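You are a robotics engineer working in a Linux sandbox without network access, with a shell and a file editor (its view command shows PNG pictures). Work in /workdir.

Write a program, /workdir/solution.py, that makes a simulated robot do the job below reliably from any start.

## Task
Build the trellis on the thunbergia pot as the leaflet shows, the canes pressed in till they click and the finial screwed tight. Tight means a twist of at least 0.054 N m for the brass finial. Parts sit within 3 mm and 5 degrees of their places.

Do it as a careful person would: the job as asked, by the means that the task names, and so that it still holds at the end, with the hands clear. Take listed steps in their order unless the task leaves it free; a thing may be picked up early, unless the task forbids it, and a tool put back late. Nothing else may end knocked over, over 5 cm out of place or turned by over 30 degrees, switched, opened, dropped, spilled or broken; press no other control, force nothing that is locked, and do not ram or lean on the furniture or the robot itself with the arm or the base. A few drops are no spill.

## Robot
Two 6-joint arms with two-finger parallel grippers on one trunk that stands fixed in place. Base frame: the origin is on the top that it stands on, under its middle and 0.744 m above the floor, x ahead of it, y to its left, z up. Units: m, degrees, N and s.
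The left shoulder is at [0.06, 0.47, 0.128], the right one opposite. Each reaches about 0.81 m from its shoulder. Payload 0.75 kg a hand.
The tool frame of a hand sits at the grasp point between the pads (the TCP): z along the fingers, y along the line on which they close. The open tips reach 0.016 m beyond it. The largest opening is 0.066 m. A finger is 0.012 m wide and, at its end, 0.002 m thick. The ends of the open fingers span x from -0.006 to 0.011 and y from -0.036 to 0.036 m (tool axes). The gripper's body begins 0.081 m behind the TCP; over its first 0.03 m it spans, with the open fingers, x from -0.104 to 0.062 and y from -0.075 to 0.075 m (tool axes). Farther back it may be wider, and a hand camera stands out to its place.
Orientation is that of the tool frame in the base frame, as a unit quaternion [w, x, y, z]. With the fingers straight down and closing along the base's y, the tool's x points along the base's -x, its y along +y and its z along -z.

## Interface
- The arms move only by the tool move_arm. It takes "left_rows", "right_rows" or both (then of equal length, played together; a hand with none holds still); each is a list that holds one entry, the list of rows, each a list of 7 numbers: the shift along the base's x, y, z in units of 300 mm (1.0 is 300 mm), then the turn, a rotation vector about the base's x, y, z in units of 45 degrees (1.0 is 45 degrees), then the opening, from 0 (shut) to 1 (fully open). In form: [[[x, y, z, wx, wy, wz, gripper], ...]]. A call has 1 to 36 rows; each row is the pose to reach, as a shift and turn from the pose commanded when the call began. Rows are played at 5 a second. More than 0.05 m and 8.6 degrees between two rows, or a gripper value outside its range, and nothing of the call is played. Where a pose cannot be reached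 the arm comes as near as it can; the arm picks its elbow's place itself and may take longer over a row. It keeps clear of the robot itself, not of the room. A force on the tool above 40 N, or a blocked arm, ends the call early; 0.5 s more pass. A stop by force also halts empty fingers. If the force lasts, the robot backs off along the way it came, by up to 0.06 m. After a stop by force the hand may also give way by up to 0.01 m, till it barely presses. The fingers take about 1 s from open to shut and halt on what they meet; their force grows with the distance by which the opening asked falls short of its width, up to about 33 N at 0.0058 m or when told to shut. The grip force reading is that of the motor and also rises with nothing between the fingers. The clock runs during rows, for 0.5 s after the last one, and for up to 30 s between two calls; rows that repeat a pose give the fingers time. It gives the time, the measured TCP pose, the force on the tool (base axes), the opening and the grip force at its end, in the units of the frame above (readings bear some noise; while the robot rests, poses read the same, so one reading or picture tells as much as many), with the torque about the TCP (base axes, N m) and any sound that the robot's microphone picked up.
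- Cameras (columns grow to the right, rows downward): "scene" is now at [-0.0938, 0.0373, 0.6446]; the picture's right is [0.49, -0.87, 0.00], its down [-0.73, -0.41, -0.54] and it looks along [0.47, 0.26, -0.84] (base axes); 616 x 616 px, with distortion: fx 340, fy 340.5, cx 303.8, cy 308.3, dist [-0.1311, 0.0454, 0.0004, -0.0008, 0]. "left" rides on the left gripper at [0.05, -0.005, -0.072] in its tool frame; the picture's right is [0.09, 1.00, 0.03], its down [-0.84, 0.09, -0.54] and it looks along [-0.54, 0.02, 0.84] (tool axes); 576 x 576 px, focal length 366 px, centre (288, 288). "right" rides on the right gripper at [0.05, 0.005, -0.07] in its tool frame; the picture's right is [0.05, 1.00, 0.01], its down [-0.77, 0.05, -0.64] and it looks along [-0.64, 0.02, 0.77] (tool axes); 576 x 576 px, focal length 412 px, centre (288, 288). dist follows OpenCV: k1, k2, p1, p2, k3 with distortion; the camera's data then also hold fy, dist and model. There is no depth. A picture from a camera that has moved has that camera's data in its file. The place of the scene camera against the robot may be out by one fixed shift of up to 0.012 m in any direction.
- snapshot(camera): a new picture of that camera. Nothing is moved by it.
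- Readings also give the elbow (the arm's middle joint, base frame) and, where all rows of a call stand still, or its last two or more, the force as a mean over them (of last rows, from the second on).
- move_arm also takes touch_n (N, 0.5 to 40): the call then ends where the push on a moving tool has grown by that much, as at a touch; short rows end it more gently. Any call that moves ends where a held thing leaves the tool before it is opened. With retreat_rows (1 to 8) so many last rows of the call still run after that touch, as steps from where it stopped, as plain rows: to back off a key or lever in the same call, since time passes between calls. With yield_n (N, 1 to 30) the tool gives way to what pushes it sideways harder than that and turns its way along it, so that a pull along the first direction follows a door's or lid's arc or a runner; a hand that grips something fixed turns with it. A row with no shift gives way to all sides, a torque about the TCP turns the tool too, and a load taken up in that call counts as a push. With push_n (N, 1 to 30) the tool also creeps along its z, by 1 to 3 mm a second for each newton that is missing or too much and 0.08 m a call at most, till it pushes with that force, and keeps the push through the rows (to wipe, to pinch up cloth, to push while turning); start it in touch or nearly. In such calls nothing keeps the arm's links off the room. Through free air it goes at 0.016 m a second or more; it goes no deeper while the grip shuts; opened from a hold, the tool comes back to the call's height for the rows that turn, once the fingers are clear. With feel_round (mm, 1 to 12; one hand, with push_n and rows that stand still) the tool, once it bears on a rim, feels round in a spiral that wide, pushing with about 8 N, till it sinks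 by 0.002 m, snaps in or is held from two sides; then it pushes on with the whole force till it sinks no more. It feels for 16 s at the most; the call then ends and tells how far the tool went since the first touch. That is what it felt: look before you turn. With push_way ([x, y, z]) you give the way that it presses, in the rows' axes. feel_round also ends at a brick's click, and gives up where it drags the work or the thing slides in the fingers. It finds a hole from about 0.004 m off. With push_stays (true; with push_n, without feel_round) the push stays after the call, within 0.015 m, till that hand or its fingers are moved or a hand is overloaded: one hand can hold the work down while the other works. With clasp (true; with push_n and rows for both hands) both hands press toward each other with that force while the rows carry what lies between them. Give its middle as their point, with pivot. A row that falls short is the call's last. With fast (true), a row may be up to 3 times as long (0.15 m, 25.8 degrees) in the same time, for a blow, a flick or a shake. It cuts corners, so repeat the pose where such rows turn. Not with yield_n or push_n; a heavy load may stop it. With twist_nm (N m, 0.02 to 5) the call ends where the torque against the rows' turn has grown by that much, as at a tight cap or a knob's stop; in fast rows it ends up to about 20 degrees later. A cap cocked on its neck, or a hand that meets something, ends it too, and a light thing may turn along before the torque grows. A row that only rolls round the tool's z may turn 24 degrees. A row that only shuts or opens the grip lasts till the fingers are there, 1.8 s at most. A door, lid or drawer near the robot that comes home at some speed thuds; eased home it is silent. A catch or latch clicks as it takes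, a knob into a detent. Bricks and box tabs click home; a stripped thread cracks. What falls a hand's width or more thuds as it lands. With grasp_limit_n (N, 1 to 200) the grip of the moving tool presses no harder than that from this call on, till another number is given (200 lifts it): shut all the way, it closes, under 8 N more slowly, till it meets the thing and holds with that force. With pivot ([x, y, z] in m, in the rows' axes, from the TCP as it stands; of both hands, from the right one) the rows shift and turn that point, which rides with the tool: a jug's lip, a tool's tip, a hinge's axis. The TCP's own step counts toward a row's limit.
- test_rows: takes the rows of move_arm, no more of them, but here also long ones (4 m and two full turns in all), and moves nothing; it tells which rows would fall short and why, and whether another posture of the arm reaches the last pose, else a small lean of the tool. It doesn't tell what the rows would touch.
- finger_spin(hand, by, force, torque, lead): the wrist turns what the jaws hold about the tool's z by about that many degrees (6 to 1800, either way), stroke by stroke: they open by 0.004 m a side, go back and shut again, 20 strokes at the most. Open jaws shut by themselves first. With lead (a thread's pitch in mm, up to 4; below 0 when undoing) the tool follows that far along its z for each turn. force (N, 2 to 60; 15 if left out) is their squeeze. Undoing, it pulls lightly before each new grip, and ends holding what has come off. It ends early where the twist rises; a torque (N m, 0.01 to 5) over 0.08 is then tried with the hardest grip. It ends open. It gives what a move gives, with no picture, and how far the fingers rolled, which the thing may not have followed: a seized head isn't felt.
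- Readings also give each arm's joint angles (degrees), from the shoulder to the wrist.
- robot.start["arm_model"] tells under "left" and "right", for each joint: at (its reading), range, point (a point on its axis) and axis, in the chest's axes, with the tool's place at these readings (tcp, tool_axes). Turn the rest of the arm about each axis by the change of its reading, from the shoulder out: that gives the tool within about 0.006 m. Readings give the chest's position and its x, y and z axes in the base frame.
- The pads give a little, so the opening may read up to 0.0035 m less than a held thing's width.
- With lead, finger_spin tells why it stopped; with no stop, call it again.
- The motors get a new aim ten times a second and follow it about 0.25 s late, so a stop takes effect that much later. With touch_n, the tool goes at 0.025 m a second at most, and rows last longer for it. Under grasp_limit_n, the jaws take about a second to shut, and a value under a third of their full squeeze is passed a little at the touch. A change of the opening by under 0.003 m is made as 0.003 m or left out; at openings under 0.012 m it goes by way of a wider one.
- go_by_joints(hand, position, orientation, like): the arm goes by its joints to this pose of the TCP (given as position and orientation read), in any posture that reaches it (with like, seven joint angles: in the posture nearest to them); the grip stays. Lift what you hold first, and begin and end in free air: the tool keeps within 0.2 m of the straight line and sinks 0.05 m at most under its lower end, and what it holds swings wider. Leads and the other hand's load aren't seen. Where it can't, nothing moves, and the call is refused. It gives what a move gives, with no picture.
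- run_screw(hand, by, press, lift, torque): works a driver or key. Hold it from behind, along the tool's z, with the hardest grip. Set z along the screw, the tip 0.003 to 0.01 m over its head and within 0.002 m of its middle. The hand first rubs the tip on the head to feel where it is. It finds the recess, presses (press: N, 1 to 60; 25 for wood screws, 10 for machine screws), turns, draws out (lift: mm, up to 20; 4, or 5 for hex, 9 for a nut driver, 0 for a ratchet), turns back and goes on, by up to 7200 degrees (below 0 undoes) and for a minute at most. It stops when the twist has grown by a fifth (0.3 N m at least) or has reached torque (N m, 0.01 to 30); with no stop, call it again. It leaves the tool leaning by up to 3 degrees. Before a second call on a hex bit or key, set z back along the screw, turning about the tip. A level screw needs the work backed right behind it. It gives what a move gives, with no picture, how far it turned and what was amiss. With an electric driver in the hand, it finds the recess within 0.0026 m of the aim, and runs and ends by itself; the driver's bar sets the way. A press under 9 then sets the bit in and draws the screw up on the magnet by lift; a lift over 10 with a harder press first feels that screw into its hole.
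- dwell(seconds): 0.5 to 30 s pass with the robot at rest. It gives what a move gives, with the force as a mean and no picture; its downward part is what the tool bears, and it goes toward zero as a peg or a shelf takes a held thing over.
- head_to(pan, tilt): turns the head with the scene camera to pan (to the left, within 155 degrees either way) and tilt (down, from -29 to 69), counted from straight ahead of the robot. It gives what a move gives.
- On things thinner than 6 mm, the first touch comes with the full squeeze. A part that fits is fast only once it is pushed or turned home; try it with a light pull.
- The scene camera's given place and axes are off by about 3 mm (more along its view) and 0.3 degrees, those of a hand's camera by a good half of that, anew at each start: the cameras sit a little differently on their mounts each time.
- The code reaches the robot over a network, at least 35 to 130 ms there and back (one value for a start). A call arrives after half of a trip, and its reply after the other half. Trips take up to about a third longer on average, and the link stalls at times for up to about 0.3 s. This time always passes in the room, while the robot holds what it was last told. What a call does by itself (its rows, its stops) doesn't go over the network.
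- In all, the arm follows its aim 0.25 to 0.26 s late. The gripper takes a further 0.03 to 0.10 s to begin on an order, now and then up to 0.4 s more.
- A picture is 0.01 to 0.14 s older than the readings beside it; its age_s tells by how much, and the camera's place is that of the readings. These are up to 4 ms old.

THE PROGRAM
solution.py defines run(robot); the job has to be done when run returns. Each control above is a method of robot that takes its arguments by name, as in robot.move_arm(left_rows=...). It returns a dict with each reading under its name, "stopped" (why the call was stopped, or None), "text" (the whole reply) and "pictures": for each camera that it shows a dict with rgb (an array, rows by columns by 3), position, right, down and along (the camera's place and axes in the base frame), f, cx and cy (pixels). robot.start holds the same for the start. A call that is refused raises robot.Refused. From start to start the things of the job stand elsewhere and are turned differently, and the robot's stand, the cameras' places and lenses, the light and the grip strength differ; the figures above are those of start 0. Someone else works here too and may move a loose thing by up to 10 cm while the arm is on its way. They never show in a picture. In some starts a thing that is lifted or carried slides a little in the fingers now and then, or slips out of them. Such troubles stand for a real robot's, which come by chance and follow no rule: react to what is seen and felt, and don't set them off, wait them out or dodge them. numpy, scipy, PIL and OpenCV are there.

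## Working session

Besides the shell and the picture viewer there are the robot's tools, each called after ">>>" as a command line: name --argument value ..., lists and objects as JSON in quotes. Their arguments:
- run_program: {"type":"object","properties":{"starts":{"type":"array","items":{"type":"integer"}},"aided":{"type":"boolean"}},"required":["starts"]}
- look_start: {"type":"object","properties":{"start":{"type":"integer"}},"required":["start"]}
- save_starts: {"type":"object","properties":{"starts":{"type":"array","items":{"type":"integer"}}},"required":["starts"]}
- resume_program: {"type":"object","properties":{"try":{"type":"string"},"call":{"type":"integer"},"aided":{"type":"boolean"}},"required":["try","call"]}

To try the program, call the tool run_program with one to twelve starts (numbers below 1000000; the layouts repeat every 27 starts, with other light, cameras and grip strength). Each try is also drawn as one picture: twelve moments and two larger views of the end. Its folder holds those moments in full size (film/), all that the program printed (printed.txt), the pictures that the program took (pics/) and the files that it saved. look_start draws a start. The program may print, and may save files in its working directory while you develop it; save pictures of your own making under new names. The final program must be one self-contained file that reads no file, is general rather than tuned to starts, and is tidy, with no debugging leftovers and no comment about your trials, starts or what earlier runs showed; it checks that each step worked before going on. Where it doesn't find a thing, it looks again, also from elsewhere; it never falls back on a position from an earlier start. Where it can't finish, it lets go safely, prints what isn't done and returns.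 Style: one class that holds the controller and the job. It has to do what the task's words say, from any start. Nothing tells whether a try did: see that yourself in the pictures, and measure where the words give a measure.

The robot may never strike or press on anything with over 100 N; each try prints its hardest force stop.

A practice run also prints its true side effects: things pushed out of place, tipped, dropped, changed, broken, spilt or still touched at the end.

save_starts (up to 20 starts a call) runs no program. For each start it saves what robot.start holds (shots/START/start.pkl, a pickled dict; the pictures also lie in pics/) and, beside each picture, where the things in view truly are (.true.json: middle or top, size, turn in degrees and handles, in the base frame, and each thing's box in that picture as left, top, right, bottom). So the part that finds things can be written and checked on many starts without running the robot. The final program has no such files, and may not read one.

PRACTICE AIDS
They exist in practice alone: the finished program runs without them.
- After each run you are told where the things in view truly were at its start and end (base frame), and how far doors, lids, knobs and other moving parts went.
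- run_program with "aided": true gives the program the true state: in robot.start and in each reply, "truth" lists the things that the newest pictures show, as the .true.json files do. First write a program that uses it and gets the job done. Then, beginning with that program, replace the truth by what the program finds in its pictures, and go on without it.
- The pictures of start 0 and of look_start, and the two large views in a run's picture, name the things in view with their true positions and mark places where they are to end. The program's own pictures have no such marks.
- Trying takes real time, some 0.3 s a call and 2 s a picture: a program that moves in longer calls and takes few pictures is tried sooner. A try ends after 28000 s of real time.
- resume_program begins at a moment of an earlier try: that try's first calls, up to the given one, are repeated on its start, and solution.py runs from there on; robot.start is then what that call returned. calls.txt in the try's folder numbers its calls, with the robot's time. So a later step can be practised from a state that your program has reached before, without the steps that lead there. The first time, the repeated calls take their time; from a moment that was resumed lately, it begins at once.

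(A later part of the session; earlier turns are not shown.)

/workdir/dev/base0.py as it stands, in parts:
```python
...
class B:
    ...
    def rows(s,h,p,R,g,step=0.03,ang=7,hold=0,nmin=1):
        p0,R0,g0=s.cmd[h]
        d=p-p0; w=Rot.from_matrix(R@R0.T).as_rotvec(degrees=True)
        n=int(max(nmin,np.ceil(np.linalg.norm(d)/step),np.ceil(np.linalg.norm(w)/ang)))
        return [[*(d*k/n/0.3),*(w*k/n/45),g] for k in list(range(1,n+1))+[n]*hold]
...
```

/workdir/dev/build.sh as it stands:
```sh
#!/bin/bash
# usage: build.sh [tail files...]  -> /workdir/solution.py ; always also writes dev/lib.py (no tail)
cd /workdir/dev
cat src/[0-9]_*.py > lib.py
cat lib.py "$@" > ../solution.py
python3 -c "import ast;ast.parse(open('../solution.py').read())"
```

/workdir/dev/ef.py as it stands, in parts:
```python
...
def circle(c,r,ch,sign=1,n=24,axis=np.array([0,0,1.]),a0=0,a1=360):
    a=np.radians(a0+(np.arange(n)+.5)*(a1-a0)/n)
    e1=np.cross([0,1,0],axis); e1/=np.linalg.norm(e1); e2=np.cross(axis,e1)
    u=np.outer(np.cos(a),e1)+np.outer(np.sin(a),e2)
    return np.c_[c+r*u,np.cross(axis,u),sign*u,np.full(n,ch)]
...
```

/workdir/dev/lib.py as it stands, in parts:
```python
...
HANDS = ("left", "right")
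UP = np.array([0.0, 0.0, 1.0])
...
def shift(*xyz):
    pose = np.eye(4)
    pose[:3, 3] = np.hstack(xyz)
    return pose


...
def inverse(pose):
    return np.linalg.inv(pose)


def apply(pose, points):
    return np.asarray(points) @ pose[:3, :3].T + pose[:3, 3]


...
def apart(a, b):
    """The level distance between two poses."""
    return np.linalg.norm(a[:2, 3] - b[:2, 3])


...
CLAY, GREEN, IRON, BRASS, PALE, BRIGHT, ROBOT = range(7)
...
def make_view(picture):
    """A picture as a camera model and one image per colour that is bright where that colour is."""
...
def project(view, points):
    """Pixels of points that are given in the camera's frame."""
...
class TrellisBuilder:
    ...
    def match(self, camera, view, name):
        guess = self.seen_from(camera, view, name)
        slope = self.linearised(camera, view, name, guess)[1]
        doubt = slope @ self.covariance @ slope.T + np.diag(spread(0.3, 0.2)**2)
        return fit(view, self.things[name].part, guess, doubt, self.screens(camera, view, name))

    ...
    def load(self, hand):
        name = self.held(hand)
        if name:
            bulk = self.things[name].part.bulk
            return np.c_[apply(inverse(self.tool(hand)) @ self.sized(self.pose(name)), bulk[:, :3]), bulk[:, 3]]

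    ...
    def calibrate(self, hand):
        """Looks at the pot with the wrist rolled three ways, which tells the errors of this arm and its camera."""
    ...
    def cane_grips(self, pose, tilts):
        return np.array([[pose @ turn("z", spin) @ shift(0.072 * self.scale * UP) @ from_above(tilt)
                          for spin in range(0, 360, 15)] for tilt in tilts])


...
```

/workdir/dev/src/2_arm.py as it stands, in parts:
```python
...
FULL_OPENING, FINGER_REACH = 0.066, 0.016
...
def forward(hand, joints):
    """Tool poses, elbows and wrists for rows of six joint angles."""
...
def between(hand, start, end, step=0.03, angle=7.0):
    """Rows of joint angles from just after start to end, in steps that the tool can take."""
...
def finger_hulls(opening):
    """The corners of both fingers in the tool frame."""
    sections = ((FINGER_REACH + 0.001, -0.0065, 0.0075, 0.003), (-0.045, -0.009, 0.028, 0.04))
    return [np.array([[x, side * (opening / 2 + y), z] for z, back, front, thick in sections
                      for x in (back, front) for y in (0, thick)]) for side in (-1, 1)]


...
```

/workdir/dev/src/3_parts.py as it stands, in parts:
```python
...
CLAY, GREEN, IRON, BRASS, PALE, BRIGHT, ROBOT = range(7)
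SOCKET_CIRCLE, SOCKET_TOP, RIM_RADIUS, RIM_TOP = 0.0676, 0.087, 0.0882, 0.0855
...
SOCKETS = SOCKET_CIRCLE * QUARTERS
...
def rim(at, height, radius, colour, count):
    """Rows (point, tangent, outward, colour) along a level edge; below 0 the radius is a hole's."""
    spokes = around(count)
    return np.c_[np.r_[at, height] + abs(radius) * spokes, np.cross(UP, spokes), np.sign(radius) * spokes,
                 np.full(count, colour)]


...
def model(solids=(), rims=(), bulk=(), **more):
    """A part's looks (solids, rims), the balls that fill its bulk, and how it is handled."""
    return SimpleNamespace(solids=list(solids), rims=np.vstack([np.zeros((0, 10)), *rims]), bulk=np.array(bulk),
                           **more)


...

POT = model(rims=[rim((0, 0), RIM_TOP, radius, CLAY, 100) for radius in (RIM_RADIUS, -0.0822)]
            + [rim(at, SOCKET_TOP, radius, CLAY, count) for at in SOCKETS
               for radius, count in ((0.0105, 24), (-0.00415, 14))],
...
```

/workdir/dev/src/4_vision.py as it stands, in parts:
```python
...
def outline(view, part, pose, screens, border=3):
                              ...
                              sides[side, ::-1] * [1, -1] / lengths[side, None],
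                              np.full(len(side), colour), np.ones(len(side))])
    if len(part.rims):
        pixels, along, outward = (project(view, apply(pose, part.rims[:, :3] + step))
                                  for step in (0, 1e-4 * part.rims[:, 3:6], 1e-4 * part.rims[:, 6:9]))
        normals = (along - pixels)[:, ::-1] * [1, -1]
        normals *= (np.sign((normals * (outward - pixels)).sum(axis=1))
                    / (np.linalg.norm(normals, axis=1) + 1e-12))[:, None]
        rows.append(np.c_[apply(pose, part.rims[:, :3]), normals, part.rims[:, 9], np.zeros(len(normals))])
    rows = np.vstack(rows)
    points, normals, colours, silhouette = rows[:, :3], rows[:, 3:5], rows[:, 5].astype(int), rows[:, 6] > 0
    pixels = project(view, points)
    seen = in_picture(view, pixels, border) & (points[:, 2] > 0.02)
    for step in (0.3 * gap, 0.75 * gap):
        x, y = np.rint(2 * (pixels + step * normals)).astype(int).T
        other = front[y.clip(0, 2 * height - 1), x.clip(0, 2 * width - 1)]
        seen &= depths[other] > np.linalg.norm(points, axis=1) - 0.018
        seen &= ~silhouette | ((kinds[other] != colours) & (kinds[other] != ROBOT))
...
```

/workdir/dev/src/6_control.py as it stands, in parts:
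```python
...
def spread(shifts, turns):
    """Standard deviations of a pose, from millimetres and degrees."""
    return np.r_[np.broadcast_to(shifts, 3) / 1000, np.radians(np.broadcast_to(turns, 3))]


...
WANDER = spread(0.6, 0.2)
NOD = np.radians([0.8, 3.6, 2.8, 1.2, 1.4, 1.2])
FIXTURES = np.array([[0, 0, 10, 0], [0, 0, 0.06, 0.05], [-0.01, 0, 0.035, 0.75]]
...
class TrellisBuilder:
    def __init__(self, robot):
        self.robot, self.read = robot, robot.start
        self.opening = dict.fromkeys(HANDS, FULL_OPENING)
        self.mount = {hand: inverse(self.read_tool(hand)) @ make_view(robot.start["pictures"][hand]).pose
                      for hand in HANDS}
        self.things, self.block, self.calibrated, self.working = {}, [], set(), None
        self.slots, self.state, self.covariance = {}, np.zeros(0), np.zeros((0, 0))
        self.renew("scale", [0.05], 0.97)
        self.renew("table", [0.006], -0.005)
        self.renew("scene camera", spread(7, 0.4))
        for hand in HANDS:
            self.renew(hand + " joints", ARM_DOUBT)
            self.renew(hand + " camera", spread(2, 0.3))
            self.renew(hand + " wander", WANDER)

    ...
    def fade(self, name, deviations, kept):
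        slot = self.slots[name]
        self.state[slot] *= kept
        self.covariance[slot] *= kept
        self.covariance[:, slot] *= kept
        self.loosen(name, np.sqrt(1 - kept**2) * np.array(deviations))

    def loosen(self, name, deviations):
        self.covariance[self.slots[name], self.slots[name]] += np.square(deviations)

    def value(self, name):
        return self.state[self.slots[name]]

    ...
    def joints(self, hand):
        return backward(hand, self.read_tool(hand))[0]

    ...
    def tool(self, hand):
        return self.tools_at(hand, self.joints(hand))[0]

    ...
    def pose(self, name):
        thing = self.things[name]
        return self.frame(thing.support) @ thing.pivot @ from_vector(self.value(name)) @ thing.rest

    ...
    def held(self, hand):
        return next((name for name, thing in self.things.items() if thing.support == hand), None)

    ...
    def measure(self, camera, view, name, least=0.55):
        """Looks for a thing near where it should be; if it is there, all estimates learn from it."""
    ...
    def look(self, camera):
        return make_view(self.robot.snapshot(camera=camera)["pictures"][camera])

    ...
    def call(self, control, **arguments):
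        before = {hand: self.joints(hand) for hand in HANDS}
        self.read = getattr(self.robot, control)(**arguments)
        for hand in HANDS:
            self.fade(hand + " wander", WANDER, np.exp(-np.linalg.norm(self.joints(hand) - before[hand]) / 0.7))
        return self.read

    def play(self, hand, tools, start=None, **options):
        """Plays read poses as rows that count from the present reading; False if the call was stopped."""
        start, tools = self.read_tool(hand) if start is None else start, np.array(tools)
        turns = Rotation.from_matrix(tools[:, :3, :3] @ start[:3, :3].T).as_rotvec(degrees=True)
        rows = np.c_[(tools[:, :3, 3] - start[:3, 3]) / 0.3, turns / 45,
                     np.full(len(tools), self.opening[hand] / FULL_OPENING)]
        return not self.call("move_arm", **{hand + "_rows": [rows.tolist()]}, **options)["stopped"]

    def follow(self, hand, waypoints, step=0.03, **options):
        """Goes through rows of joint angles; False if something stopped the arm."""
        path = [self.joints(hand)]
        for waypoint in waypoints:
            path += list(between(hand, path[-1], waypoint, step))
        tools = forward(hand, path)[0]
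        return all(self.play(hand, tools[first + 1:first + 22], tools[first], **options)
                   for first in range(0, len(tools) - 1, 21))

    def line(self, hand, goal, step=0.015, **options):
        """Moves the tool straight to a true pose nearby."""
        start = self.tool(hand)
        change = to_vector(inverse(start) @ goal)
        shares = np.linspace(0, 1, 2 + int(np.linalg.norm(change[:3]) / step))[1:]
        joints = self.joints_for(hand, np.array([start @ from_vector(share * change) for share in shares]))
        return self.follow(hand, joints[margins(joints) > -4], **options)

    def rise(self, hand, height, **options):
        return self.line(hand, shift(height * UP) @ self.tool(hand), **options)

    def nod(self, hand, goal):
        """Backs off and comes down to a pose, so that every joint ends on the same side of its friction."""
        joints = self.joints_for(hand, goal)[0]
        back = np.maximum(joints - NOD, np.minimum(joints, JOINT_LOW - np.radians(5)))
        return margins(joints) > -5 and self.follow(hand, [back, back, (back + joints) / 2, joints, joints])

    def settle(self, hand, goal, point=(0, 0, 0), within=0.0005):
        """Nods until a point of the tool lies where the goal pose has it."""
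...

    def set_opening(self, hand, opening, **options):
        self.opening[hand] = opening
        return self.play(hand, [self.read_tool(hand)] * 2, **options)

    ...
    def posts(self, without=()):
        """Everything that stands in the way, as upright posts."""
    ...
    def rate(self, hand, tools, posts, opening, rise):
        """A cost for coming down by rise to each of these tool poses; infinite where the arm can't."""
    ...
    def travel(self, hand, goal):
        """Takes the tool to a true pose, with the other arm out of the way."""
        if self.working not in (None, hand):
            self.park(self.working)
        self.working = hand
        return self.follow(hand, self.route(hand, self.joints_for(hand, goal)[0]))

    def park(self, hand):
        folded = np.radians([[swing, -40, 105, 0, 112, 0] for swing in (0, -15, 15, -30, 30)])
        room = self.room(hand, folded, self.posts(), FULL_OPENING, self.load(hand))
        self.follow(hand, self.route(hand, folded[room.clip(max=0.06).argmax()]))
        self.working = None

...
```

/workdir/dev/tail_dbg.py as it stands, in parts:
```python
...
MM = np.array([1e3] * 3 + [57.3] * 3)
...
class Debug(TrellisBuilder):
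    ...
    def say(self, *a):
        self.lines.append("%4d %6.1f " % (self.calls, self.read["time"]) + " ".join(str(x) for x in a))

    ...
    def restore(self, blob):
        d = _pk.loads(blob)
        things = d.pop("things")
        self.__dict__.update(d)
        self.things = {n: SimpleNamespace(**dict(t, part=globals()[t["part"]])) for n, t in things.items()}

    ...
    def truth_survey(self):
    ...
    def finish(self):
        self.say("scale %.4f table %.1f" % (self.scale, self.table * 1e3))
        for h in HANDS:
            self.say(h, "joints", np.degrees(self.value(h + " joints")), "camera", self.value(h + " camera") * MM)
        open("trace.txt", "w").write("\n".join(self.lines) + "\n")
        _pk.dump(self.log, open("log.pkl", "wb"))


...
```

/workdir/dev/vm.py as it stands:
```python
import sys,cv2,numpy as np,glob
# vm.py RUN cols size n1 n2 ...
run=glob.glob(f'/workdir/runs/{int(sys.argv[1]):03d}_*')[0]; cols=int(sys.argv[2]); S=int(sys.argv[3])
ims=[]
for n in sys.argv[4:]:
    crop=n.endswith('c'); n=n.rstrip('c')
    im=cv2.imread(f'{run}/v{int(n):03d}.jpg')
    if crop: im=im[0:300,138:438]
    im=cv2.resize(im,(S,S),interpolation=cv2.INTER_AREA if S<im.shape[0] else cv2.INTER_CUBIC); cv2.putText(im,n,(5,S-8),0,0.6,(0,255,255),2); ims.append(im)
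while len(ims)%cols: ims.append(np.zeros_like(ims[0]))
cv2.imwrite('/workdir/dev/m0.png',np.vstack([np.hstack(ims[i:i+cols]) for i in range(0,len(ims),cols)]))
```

```bash
cd /workdir/dev; python3 - <<'EOF'
p='src/6_control.py'; s=open(p).read()
s=s.replace("NOD = np.radians([0.8, 3.6, 2.8, 1.2, 1.4, 1.2])","SLACK = np.radians([0.15, 0.9, 0.45, 0.1, 0.2, 0.15])")
s=s.replace('''        self.mount =''','''        self.slack, self.way = dict.fromkeys(HANDS, SLACK), dict.fromkeys(HANDS, np.zeros(6))
        self.mount =''',1)
a=s.index("    def follow("); b=s.index("    def line(")
s=s[:a]+'''    def follow(self, hand, waypoints, step=0.03, **options):
        """Goes through rows of joint angles; False if something stopped the arm.

        Friction keeps each joint short of its command, so one that turns back first takes up that slack.
        """
        first, slack, way = self.joints(hand), self.slack[hand], self.way[hand]
        here, path = first, [first + slack * way]
        for waypoint in waypoints:
            before, way = way, np.where(abs(waypoint - here) > 0.0005, np.sign(waypoint - here), way)
            for goal in (here, waypoint)[int((way == before).all()):]:
                path += list(between(hand, path[-1], goal + slack * way, 0.03 if goal is here else step))
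            here = waypoint
        tools = forward(hand, path + path[-1:] * 2)[0]
        for start in range(0, len(tools) - 1, 21):
            if not self.play(hand, tools[start + 1:start + 22], tools[start], **options):
                self.way[hand] = np.zeros(6)
                return False
        if abs(here - first).max() < 0.3:
            overshoot = (self.joints(hand) - here).clip(-0.01, 0.01) * (way - self.way[hand])
            self.slack[hand] = (slack - overshoot / 20).clip(SLACK / 3, 3 * SLACK)
        self.way[hand] = way
        return True

'''+s[b:]
a=s.index("    def nod("); b=s.index("    def set_opening(")
s=s[:a]+'''    def settle(self, hand, goal, point=(0, 0, 0), within=0.0007):
        """Moves on until a point of the tool lies where the goal pose has it."""
        for _ in range(5):
            if not self.line(hand, goal):
                return False
            miss = np.linalg.norm((apply(self.tool(hand), point) - apply(goal, point)) * [1, 1, 0.4])
            if miss < within:
                break
        return miss < 0.003

'''+s[b:]
s=s.replace('''            self.fade(hand + " wander", WANDER, np.exp(-np.linalg.norm(self.joints(hand) - before[hand]) / 0.7))
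''','''            gone = np.linalg.norm(self.joints(hand) - before[hand])
            self.fade(hand + " wander", WANDER, np.exp(-gone / 0.7))
            if self.held(hand) and gone > 0.001:
                self.loosen(self.held(hand), spread([0.2, 0.02, 0.3], [0.05, 0.4, 0.05]))
''')
open(p,'w').write(s)

p='src/3_parts.py'; s=open(p).read()
s=s.replace('''POT = model(rims=[rim((0, 0), RIM_TOP, radius, CLAY, 100) for radius in (RIM_RADIUS, -0.0822)]
            + [rim(at, SOCKET_TOP, radius, CLAY, count) for at in SOCKETS''','''POT = model(rims=[rim((0, 0), RIM_TOP, RIM_RADIUS, CLAY, 100), rim((0, 0), RIM_TOP, -0.0822, BRIGHT, 100)]
            + [rim(at, SOCKET_TOP, radius, BRIGHT, count) for at in SOCKETS''')
open(p,'w').write(s)
p='src/4_vision.py'; s=open(p).read()
s=s.replace('''        rows.append(np.c_[apply(pose, part.rims[:, :3]), normals, part.rims[:, 9], np.zeros(len(normals))])
''','''        # Where the wall under an edge shows, only the light tells the two apart.
        points = apply(pose, part.rims[:, :3])
        walled = ((part.rims[:, 6:9] @ pose[:3, :3].T) * points).sum(axis=1) < 0
        rows.append(np.c_[points, normals, np.where(walled, BRIGHT, part.rims[:, 9]), np.zeros(len(points))])
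''')
open(p,'w').write(s)
p='src/2_arm.py'; s=open(p).read()
s=s.replace('''    sections = ((FINGER_REACH + 0.001, -0.0065, 0.0075, 0.003), (-0.045, -0.009, 0.028, 0.04))
    return [np.array([[x, side * (opening / 2 + y), z] for z, back, front, thick in sections
                      for x in (back, front) for y in (0, thick)]) for side in (-1, 1)]''','''    sections = ((FINGER_REACH + 0.001, (-0.0065, 0.0075), (0, 0.003)), (-0.045, (-0.009, 0.028), (0.003, 0.04)))
    return [np.array([[x, side * (opening / 2 + y), z] for z, xs, ys in sections for x in xs for y in ys])
            for side in (-1, 1)]''')
open(p,'w').write(s)
p='tail_dbg.py'; s=open(p).read()
s=s.replace('"nods"','"moves"').replace('''"camera", self.value(h + " camera") * MM)''','''"camera", self.value(h + " camera") * MM, "slack", np.degrees(self.slack[h]))''')
open(p,'w').write(s)
EOF
cat > exp3.py <<'EOF'


def experiment(s):
    s.truth_survey()
    for h in HANDS: s.park(h)
    v = s.look("scene")
    for n in ("pot", "hoop", "crown"): s.measure("scene", v, n)
    hand = "left"
    s.calibrate(hand)
    s.say("cam", s.value("left camera") * MM, np.sqrt(np.diag(s.covariance))[s.slots["left camera"]] * MM)
    n = "cane 1"
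    pk = s.cane_grips(s.pose(n), (0,)); j = s.rate(hand, pk.reshape(-1, 4, 4), s.posts([n]), 0.03, 0.06).argmin()
    s.opening[hand] = 0.03
    g = lambda: s.cane_grips(s.pose(n), (0,))[0, j]
    s.travel(hand, shift(0.05 * UP) @ g())
    s.measure(hand, s.look(hand), n)
    s.settle(hand, shift(0.04 * UP) @ g(), within=0.001)
    for dx, dz in ((0, 0), (2, 0), (4, 0), (6, 0), (-2, 0), (-4, 0), (1, 12), (1, -10)):
        s.settle(hand, g() @ shift(-dx / 1000, 0, dz / 1000))
        s.measure(hand, s.look(hand), n)
        a = apply(inverse(s.tool(hand)) @ s.pose(n), 0.072 * s.scale * UP) * 1e3
        s.set_opening(hand, 0)
        s.say("dx", dx, dz, "cane in tool", a, "closed", s.read[hand + "_opening"], s.read[hand + "_gripper_force"])
        s.call("dwell", seconds=3); s.say(s.read[hand + "_opening"], sorted(s.read.keys()) if dx == 0 else "")
        s.look(hand)
        s.set_opening(hand, 0.03)
        s.loosen(n, spread([2, 2, 0.1], [1, 1, 0.1]))
        s.measure(hand, s.look(hand), n)
EOF
./build.sh tail_dbg.py exp3.py
```

```text
(no output)
```

>>> run_program --starts '[0]' --aided true

```text
start 0: the program ran to its end; ended at 129 s after 87 calls; force stops 0; side effects: none; picture: runs/010_start0/film.png
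truly, at the start (base frame, m): thunbergia pot middle [0.242, 0.285, 0.088], turned -156.0 degrees; trellis hoop middle [0.448, 0.457, 0.012], turned -132.0 degrees; trellis crown middle [0.608, 0.329, 0.028], turned 143.0 degrees; trellis cane middle [0.125, 0.148, 0.045], turned 84.0 degrees; trellis cane middle [0.16, 0.1, 0.045], turned -147.0 degrees; trellis cane middle [0.194, 0.052, 0.045], turned 93.0 degrees; trellis cane middle [0.229, 0.005, 0.045], turned 106.0 degrees; trellis cane middle [0.078, 0.113, 0.045], turned -50.0 degrees; trellis cane middle [0.112, 0.065, 0.045], turned -164.0 degrees; trellis cane middle [0.147, 0.018, 0.045], turned 132.0 degrees; trellis cane middle [0.181, -0.03, 0.045], turned 164.0 degrees; brass finial middle [0.075, 0.318, 0.008], turned 59.0 degrees; cane block middle [0.153, 0.059, 0.007], turned -144.0 degrees
truly, at the end (base frame, m): thunbergia pot middle [0.242, 0.285, 0.088], turned -156.0 degrees; trellis hoop middle [0.448, 0.457, 0.012], turned -132.0 degrees; trellis crown middle [0.608, 0.329, 0.028], turned 143.0 degrees; trellis cane middle [0.126, 0.148, 0.045], turned 84.0 degrees; trellis cane middle [0.16, 0.1, 0.045], turned -141.0 degrees; trellis cane middle [0.195, 0.052, 0.045], turned 93.0 degrees; trellis cane middle [0.079, 0.113, 0.045], turned -50.0 degrees; trellis cane middle [0.113, 0.066, 0.045], turned -164.0 degrees; trellis cane middle [0.147, 0.018, 0.045], turned 132.0 degrees; trellis cane middle [0.182, -0.03, 0.045], turned 164.0 degrees; brass finial middle [0.075, 0.318, 0.008], turned 59.0 degrees; cane block middle [0.154, 0.059, 0.007], turned -144.0 degrees
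```

```bash
cd /workdir/runs/010_start0; cut -c13- trace.txt
```

```text
  v001 scene pot ok share 0.99 n 276 surprise 0.8 moved [ 6.3  2.2 15.3  0.1  0.2  0.2] | est-truth [ 1.4 -1.  -0.3] lean 0.0/0
  v001 scene hoop ok share 0.87 n 192 surprise 0.2 moved [-0.1  1.8 -0.2 -0.   0.1 -0.2] | est-truth [ 0.8 -0.2 -0.4] lean 0.0/0
  v001 scene crown ok share 0.92 n 183 surprise 0.2 moved [-0.4  1.6 -0.4 -0.1 -0.   0.2] | est-truth [ 0.2 -1.1 -0.1] lean 0.0/0
  v002 left pot ok share 0.98 n 247 surprise 1.2 moved [-14.   -3.   -1.   -0.8   1.8  -0.7] | est-truth [ 1.2 -0.4  1. ] lean 0.0/0
  v003 left pot ok share 0.91 n 234 surprise 1.2 moved [ 1.8 -0.9 -1.1 -0.2  0.2 -0.4] | est-truth [ 2.  -1.4 -0.1] lean 0.0/0
  v004 left pot ok share 0.82 n 213 surprise 2.0 moved [ 0.2  0.6 -0.6 -0.3 -0.5 -0. ] | est-truth [ 2.9 -1.2  0.4] lean 0.1/0
cam [-0.52  0.26 -0.33 -0.24  0.08  0.06] [1.03 1.42 1.62 0.16 0.23 0.27]
  v005 left cane 1 ok share 0.88 n 60 surprise 1.5 moved [ 1.8 -1.6  2.4 -1.1  0.1  0. ] | est-truth [ 1.3 -0.8  0.6] lean 0.8/0
  settle True moves 1 miss [-0.2 -0.7  0.8] rot [0.3 0.1 0.2]
  settle True moves 5 miss [ 0.4 -0.5 -0.7] rot [0.2 0.1 0. ]
  v006 left cane 1 ok share 0.88 n 98 surprise 0.4 moved [-0.2 -0.   0.1 -0.2  0.   0. ] | est-truth [ 1.2 -0.7  0.6] lean 0.9/0
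dx 0 0 cane in tool [ 0.71 -0.6  -0.74] closed 0.0103 32.5
  call dwell {'seconds': 3} stopped: None |  F [2.9, 1.0, 2.5] op 0.0661
0.0103 ['chest axes', 'chest position', 'head pan, tilt', 'left_elbow', 'left_ft_force', 'left_gripper_force', 'left_joint angles', 'left_mean force', 'left_opening', 'left_orientation', 'left_position', 'left_torque', 'pictures', 'right_elbow', 'right_ft_force', 'right_gripper_force', 'right_joint angles', 'right_mean force', 'right_opening', 'right_orientation', 'right_position', 'right_torque', 'stopped', 'text', 'time', 'truth']
  v008 left cane 1 ok share 0.87 n 98 surprise 0.1 moved [ 0.4  0.2  0.  -0.1 -0.1  0. ] | est-truth [ 1.6 -0.4  0.6] lean 0.9/0
  settle True moves 5 miss [ 0.5 -1.4  0.6] rot [-0.1 -0.2 -0.2]
  v009 left cane 1 ok share 0.88 n 99 surprise 0.3 moved [-0.  -0.1  0.2 -0.1  0.   0. ] | est-truth [ 1.6 -0.4  0.6] lean 1.0/0
dx 2 0 cane in tool [ 3.43 -0.56  0.41] closed 0.0103 32.7
  call dwell {'seconds': 3} stopped: None |  F [2.4, -0.3, 1.9] op 0.0661
0.0103 
  v011 left cane 1 ok share 0.87 n 96 surprise 0.5 moved [ 1.4  0.1  0.   0.1 -0.3  0. ] | est-truth [ 1.7 -0.4  0.6] lean 0.9/0
  settle True moves 5 miss [-0.3 -0.4  1.1] rot [-0.1  0.1 -0.1]
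  v012 left cane 1 ok share 0.89 n 99 surprise 0.1 moved [-0.   0.   0.1 -0.1 -0.   0. ] | est-truth [ 1.7 -0.4  0.6] lean 1.0/0
dx 4 0 cane in tool [4.54 0.29 0.99] closed 0.0103 33.3
  call dwell {'seconds': 3} stopped: None |  F [2.8, 0.5, 1.7] op 0.0661
0.0103 
  v014 left cane 1 ok share 0.85 n 94 surprise 0.1 moved [-0.2 -0.2  0.  -0.1  0.2  0. ] | est-truth [ 1.5 -0.6  0.6] lean 1.1/0
  settle True moves 3 miss [ 0.   0.5 -0.8] rot [-0.1  0.1  0.1]
  v015 left cane 1 ok share 0.88 n 101 surprise 0.4 moved [ 0.1  0.2  0.1 -0.  -0.   0. ] | est-truth [ 1.5 -0.4  0.6] lean 1.1/0
dx 6 0 cane in tool [ 5.73  0.08 -0.9 ] closed 0.0103 33.1
  call dwell {'seconds': 3} stopped: None |  F [2.5, 0.5, 2.7] op 0.0661
0.0103 
  v017 left cane 1 ok share 0.84 n 97 surprise 0.1 moved [ 0.1  0.1  0.1 -0.  -0.   0. ] | est-truth [ 1.5 -0.3  0.7] lean 1.2/0
  settle True moves 1 miss [ 0.2 -0.   0.6] rot [ 0.2 -0.1  0. ]
  v018 left cane 1 ok share 0.83 n 92 surprise 0.0 moved [ 0. -0.  0. -0. -0.  0.] | est-truth [ 1.5 -0.3  0.7] lean 1.2/0
dx -2 0 cane in tool [-1.96 -0.23  0.57] closed 0.0103 33.0
  call dwell {'seconds': 3} stopped: None |  F [2.9, 1.6, 3.4] op 0.0661
0.0103 
  v020 left cane 1 ok share 0.89 n 98 surprise 0.1 moved [-0.5 -0.4 -0.  -0.   0.1  0. ] | est-truth [ 1.1 -0.7  0.7] lean 1.2/0
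  settle True moves 1 miss [0.3 0.  0.4] rot [ 0.1 -0.2  0.3]
  v021 left cane 1 ok share 0.86 n 95 surprise 0.3 moved [ 0.1 -0.   0.   0.  -0.   0. ] | est-truth [ 1.2 -0.7  0.7] lean 1.2/0
dx -4 0 cane in tool [-4.08 -0.22  0.34] closed 0.0087 33.3
  call dwell {'seconds': 3} stopped: None |  F [2.3, 1.1, 2.2] op 0.0661
0.0087 
  v023 left cane 1 ok share 0.90 n 100 surprise 0.1 moved [-0.4 -0.3 -0.  -0.   0.1 -0. ] | est-truth [0.9 0.  0.7] lean 1.3/0
  settle True moves 3 miss [-0.1  0.3  0.5] rot [-0.1  0.  -0.2]
  v024 left cane 1 ok share 0.86 n 107 surprise 1.1 moved [ 0.   0.3 -0.1 -0.  -0.1  0. ] | est-truth [0.9 0.3 0.9] lean 1.3/0
dx 1 12 cane in tool [  1.02   0.09 -11.47] closed 0.0103 33.3
  call dwell {'seconds': 3} stopped: None |  F [2.2, 0.6, 2.5] op 0.0661
0.0103 
  v026 left cane 1 ok share 0.87 n 109 surprise 0.0 moved [-0.3 -0.1 -0.  -0.1 -0.1  0. ] | est-truth [1.6 0.3 0.9] lean 1.3/0
  settle True moves 2 miss [ 0.1 -0.5  1.1] rot [-0.1 -0.  -0.1]
  v027 left cane 1 ok share 0.85 n 84 surprise 0.6 moved [0.1 0.  0.1 0.2 0.  0. ] | est-truth [1.5 0.3 0.8] lean 1.2/0
dx 1 -10 cane in tool [ 1.38 -0.03 10.99] closed 0.0103 32.5
  call dwell {'seconds': 3} stopped: None |  F [2.6, 0.9, 1.8] op 0.0661
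0.0103 
  v029 left cane 1 ok share 0.87 n 86 surprise 0.1 moved [-0.2  0.2 -0.   0.1  0.2  0. ] | est-truth [ 1.5 -0.6  0.8] lean 1.1/0
scale 0.9832 table -3.0
left joints [-0.24 -0.37 -0.05  1.59 -1.03  0.31  1.86  0.54  0.29] camera [-0.38  0.35  0.02 -0.21  0.07  0.06] slack [0.14 0.94 0.43 0.08 0.1  0.09]
right joints [0. 0. 0. 0. 0. 0. 0. 0. 0.] camera [0. 0. 0. 0. 0. 0.] slack [0.15 0.9  0.45 0.1  0.2  0.15]
```

```bash
cd /workdir/dev; python3 vm.py 10 3 600 7c 8c 22c 25c 28c 5c
```

```text
(no output)
```

View /workdir/dev/m0.png

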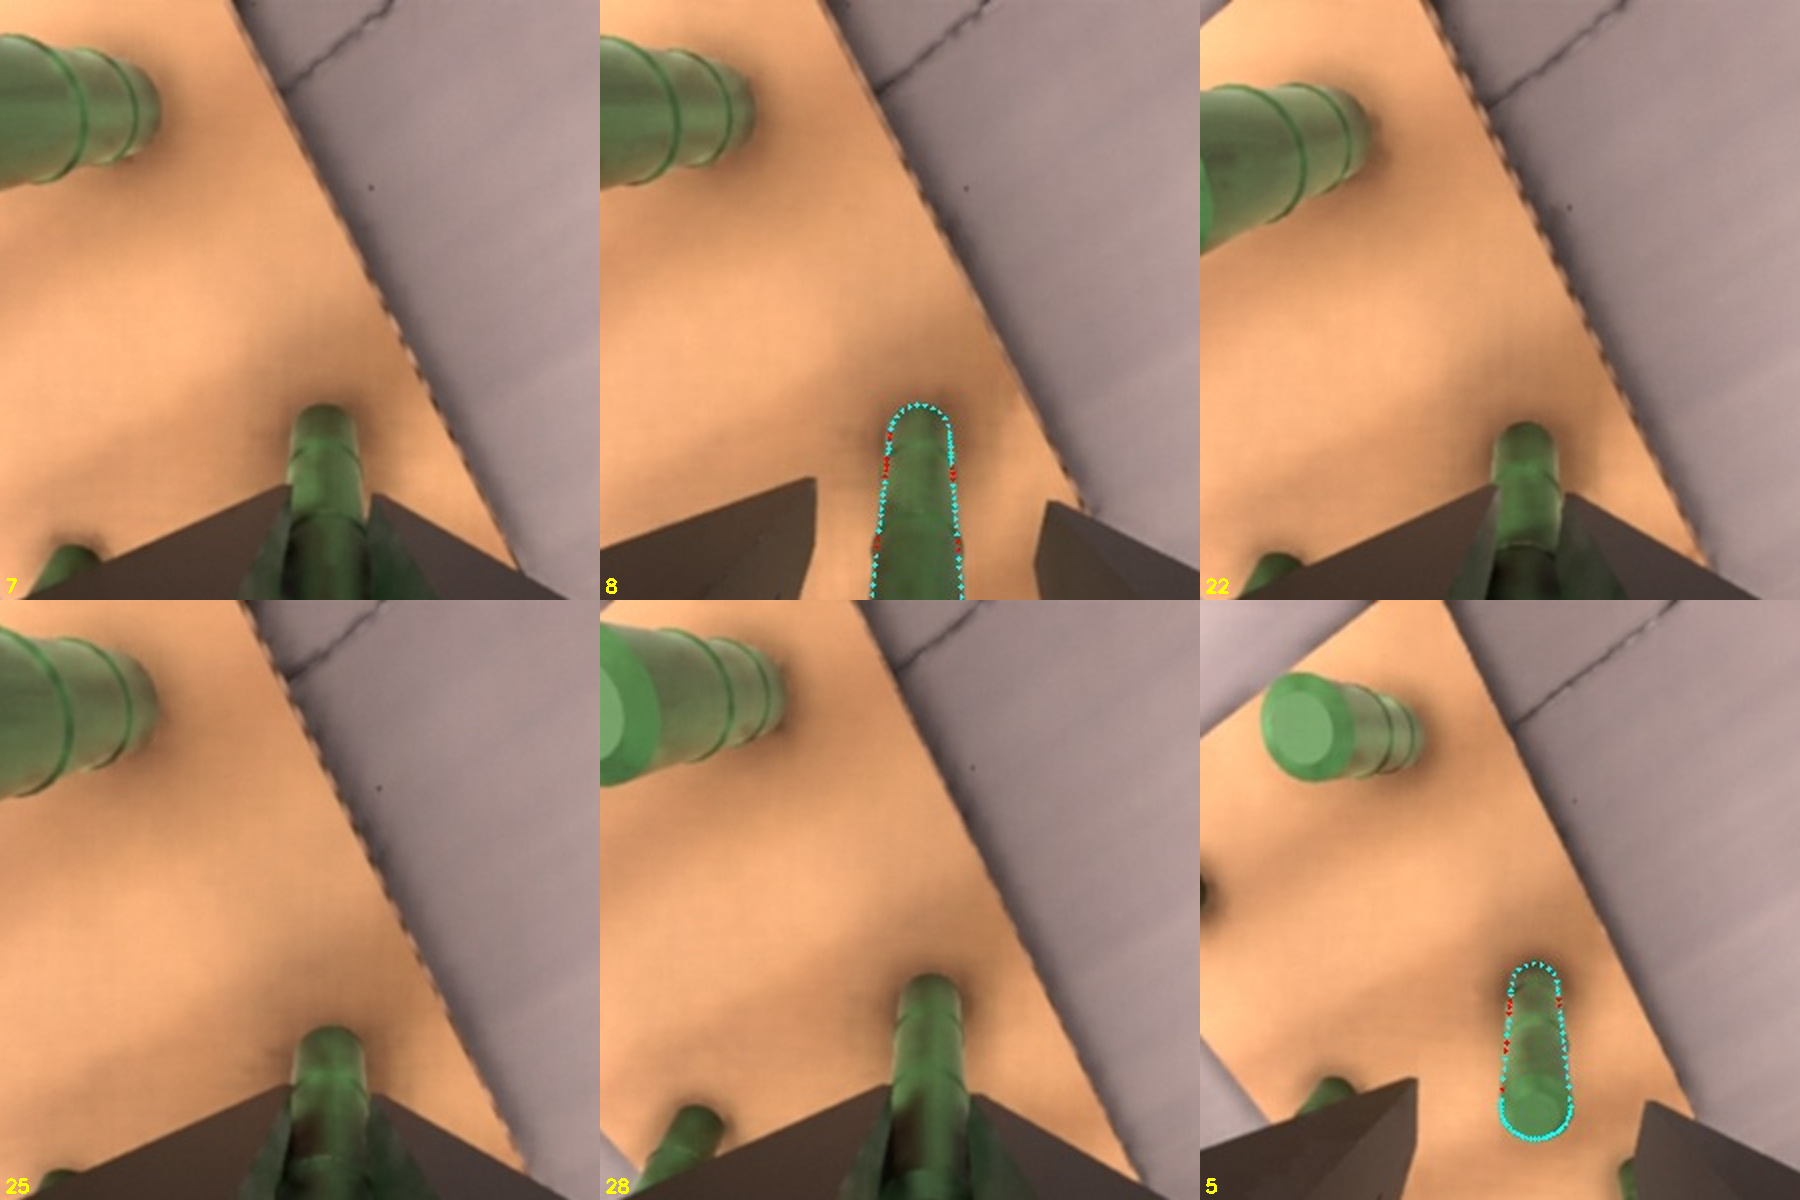

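```bash
cd /workdir/dev; cat > replay.py <<'EOF'
"""offline helpers: rebuild the Debug controller at a logged snapshot"""
import pickle,glob,cv2,numpy as np,types,sys
src=open('/workdir/dev/lib.py').read()+open('/workdir/dev/tail_dbg.py').read()
exec(compile(src,'sol','exec'),globals())
def rundir(n): return glob.glob(f'/workdir/runs/{n:03d}_*')[0]
_L={}
def logof(n):
    if n not in _L: _L[n]=pickle.load(open(rundir(n)+'/log.pkl','rb'))
    return _L[n]
def at(n,k):
    """controller state just before picture k was used, its view, camera name"""
    e=logof(n)[k-1]; s=Debug.__new__(Debug); s.restore(e[5]); s.read=e[3]; s.lines=[]; s.log=[]; s.truth=e[4]
    f=sorted(x for x in glob.glob(rundir(n)+'/pics/*.png')+glob.glob(rundir(n)+'/pics/*.jpg') if not x.split('/')[-1].startswith('000_'))[k-1]
    pic=dict(e[2],rgb=cv2.imread(f)[...,::-1].copy()); v=make_view(pic); v.raw=pic['rgb']; v.pic=pic
    return s,v,e[1]
def overlay(v,f,zoom=1,box=None):
    im=v.raw; x0,y0,x1,y1=box or (0,0,im.shape[1],im.shape[0])
    im=cv2.resize(im[y0:y1,x0:x1],None,fx=zoom,fy=zoom,interpolation=cv2.INTER_CUBIC)
    for ff in f if isinstance(f,list) else [f]:
      if ff.count:
        for px,gd in zip(ff.pixels,ff.good): cv2.circle(im,tuple(np.int32(((px-[x0,y0]+.5)*zoom-.5)*16)),20,(0,255,255) if gd else (255,0,0),-1,shift=4)
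    return im
def mont(ims,cols,out='/workdir/dev/m0.png',S=None):
    ims=[cv2.resize(i,(S,S),interpolation=cv2.INTER_AREA) if S else i for i in ims]
    while len(ims)%cols: ims.append(np.zeros_like(ims[0]))
    cv2.imwrite(out,np.vstack([np.hstack(ims[i:i+cols]) for i in range(0,len(ims),cols)])[...,::-1])
EOF
ls ../runs/010_start0/pics | head -8; cat > t10.py <<'EOF'
from replay import *
# radius profile of a cane along its axis, from several views
for run,k,n in ((10,8,'cane 1'),(10,20,'cane 1'),(10,5,'cane 1')):
    s,v,c=at(run,k); f=s.match(c,v,n); P=f.pose
    ax=P[:3,2]; side=np.cross(ax,P[:3,3]+0.05*ax); side/=np.linalg.norm(side); out=[]
    for z in np.arange(0.016,0.087,0.002):
        rs=np.arange(0.003,0.008,0.00005); w=[]
        for sg in(-1,1):
            px=project(v,P[:3,3]+z*ax+sg*rs[:,None]*side); val=map_coordinates(v.colours[GREEN],[px[:,1],px[:,0]],order=1)
            w.append(rs[np.argmin(abs(val-(val[:10].mean()+val[-10:].mean())/2))])
        out.append('%d:%.1f'%(round(z*1000),np.mean(w)*1000))
    print(' '.join(out))
EOF
python3 t10.py
```

```text
000_left.json
000_left.png
000_right.json
000_right.png
000_scene.json
000_scene.png
004_scene.json
004_scene.png
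16:5.9 18:5.8 20:5.7 22:5.7 24:6.0 26:6.2 28:6.3 30:6.4 32:6.3 34:6.1 36:5.9 38:5.8 40:5.7 42:5.7 44:5.6 46:5.5 48:5.5 50:5.6 52:5.8 54:6.0 56:6.1 58:6.0 60:5.7 62:5.6 64:5.5 66:5.6 68:5.5 70:5.5 72:5.5 74:5.5 76:5.6 78:5.6 80:5.6 82:5.6 84:5.7 86:5.5
16:5.9 18:5.8 20:5.7 22:5.7 24:5.9 26:6.1 28:6.2 30:6.3 32:6.3 34:6.1 36:6.0 38:5.8 40:5.6 42:5.5 44:5.6 46:5.7 48:5.6 50:5.6 52:5.8 54:6.0 56:6.1 58:5.9 60:5.6 62:5.5 64:5.5 66:5.4 68:5.4 70:5.5 72:5.5 74:5.6 76:5.6 78:5.6 80:5.3 82:5.6 84:5.6 86:5.5
16:6.0 18:6.1 20:6.3 22:6.4 24:6.5 26:6.6 28:6.6 30:6.6 32:6.5 34:6.3 36:6.2 38:6.0 40:5.9 42:5.9 44:6.0 46:6.0 48:6.1 50:6.2 52:6.3 54:6.3 56:6.3 58:6.2 60:6.0 62:5.9 64:5.8 66:5.8 68:5.7 70:5.7 72:5.6 74:5.4 76:5.4 78:5.6 80:5.7 82:5.8 84:5.8 86:5.7
```

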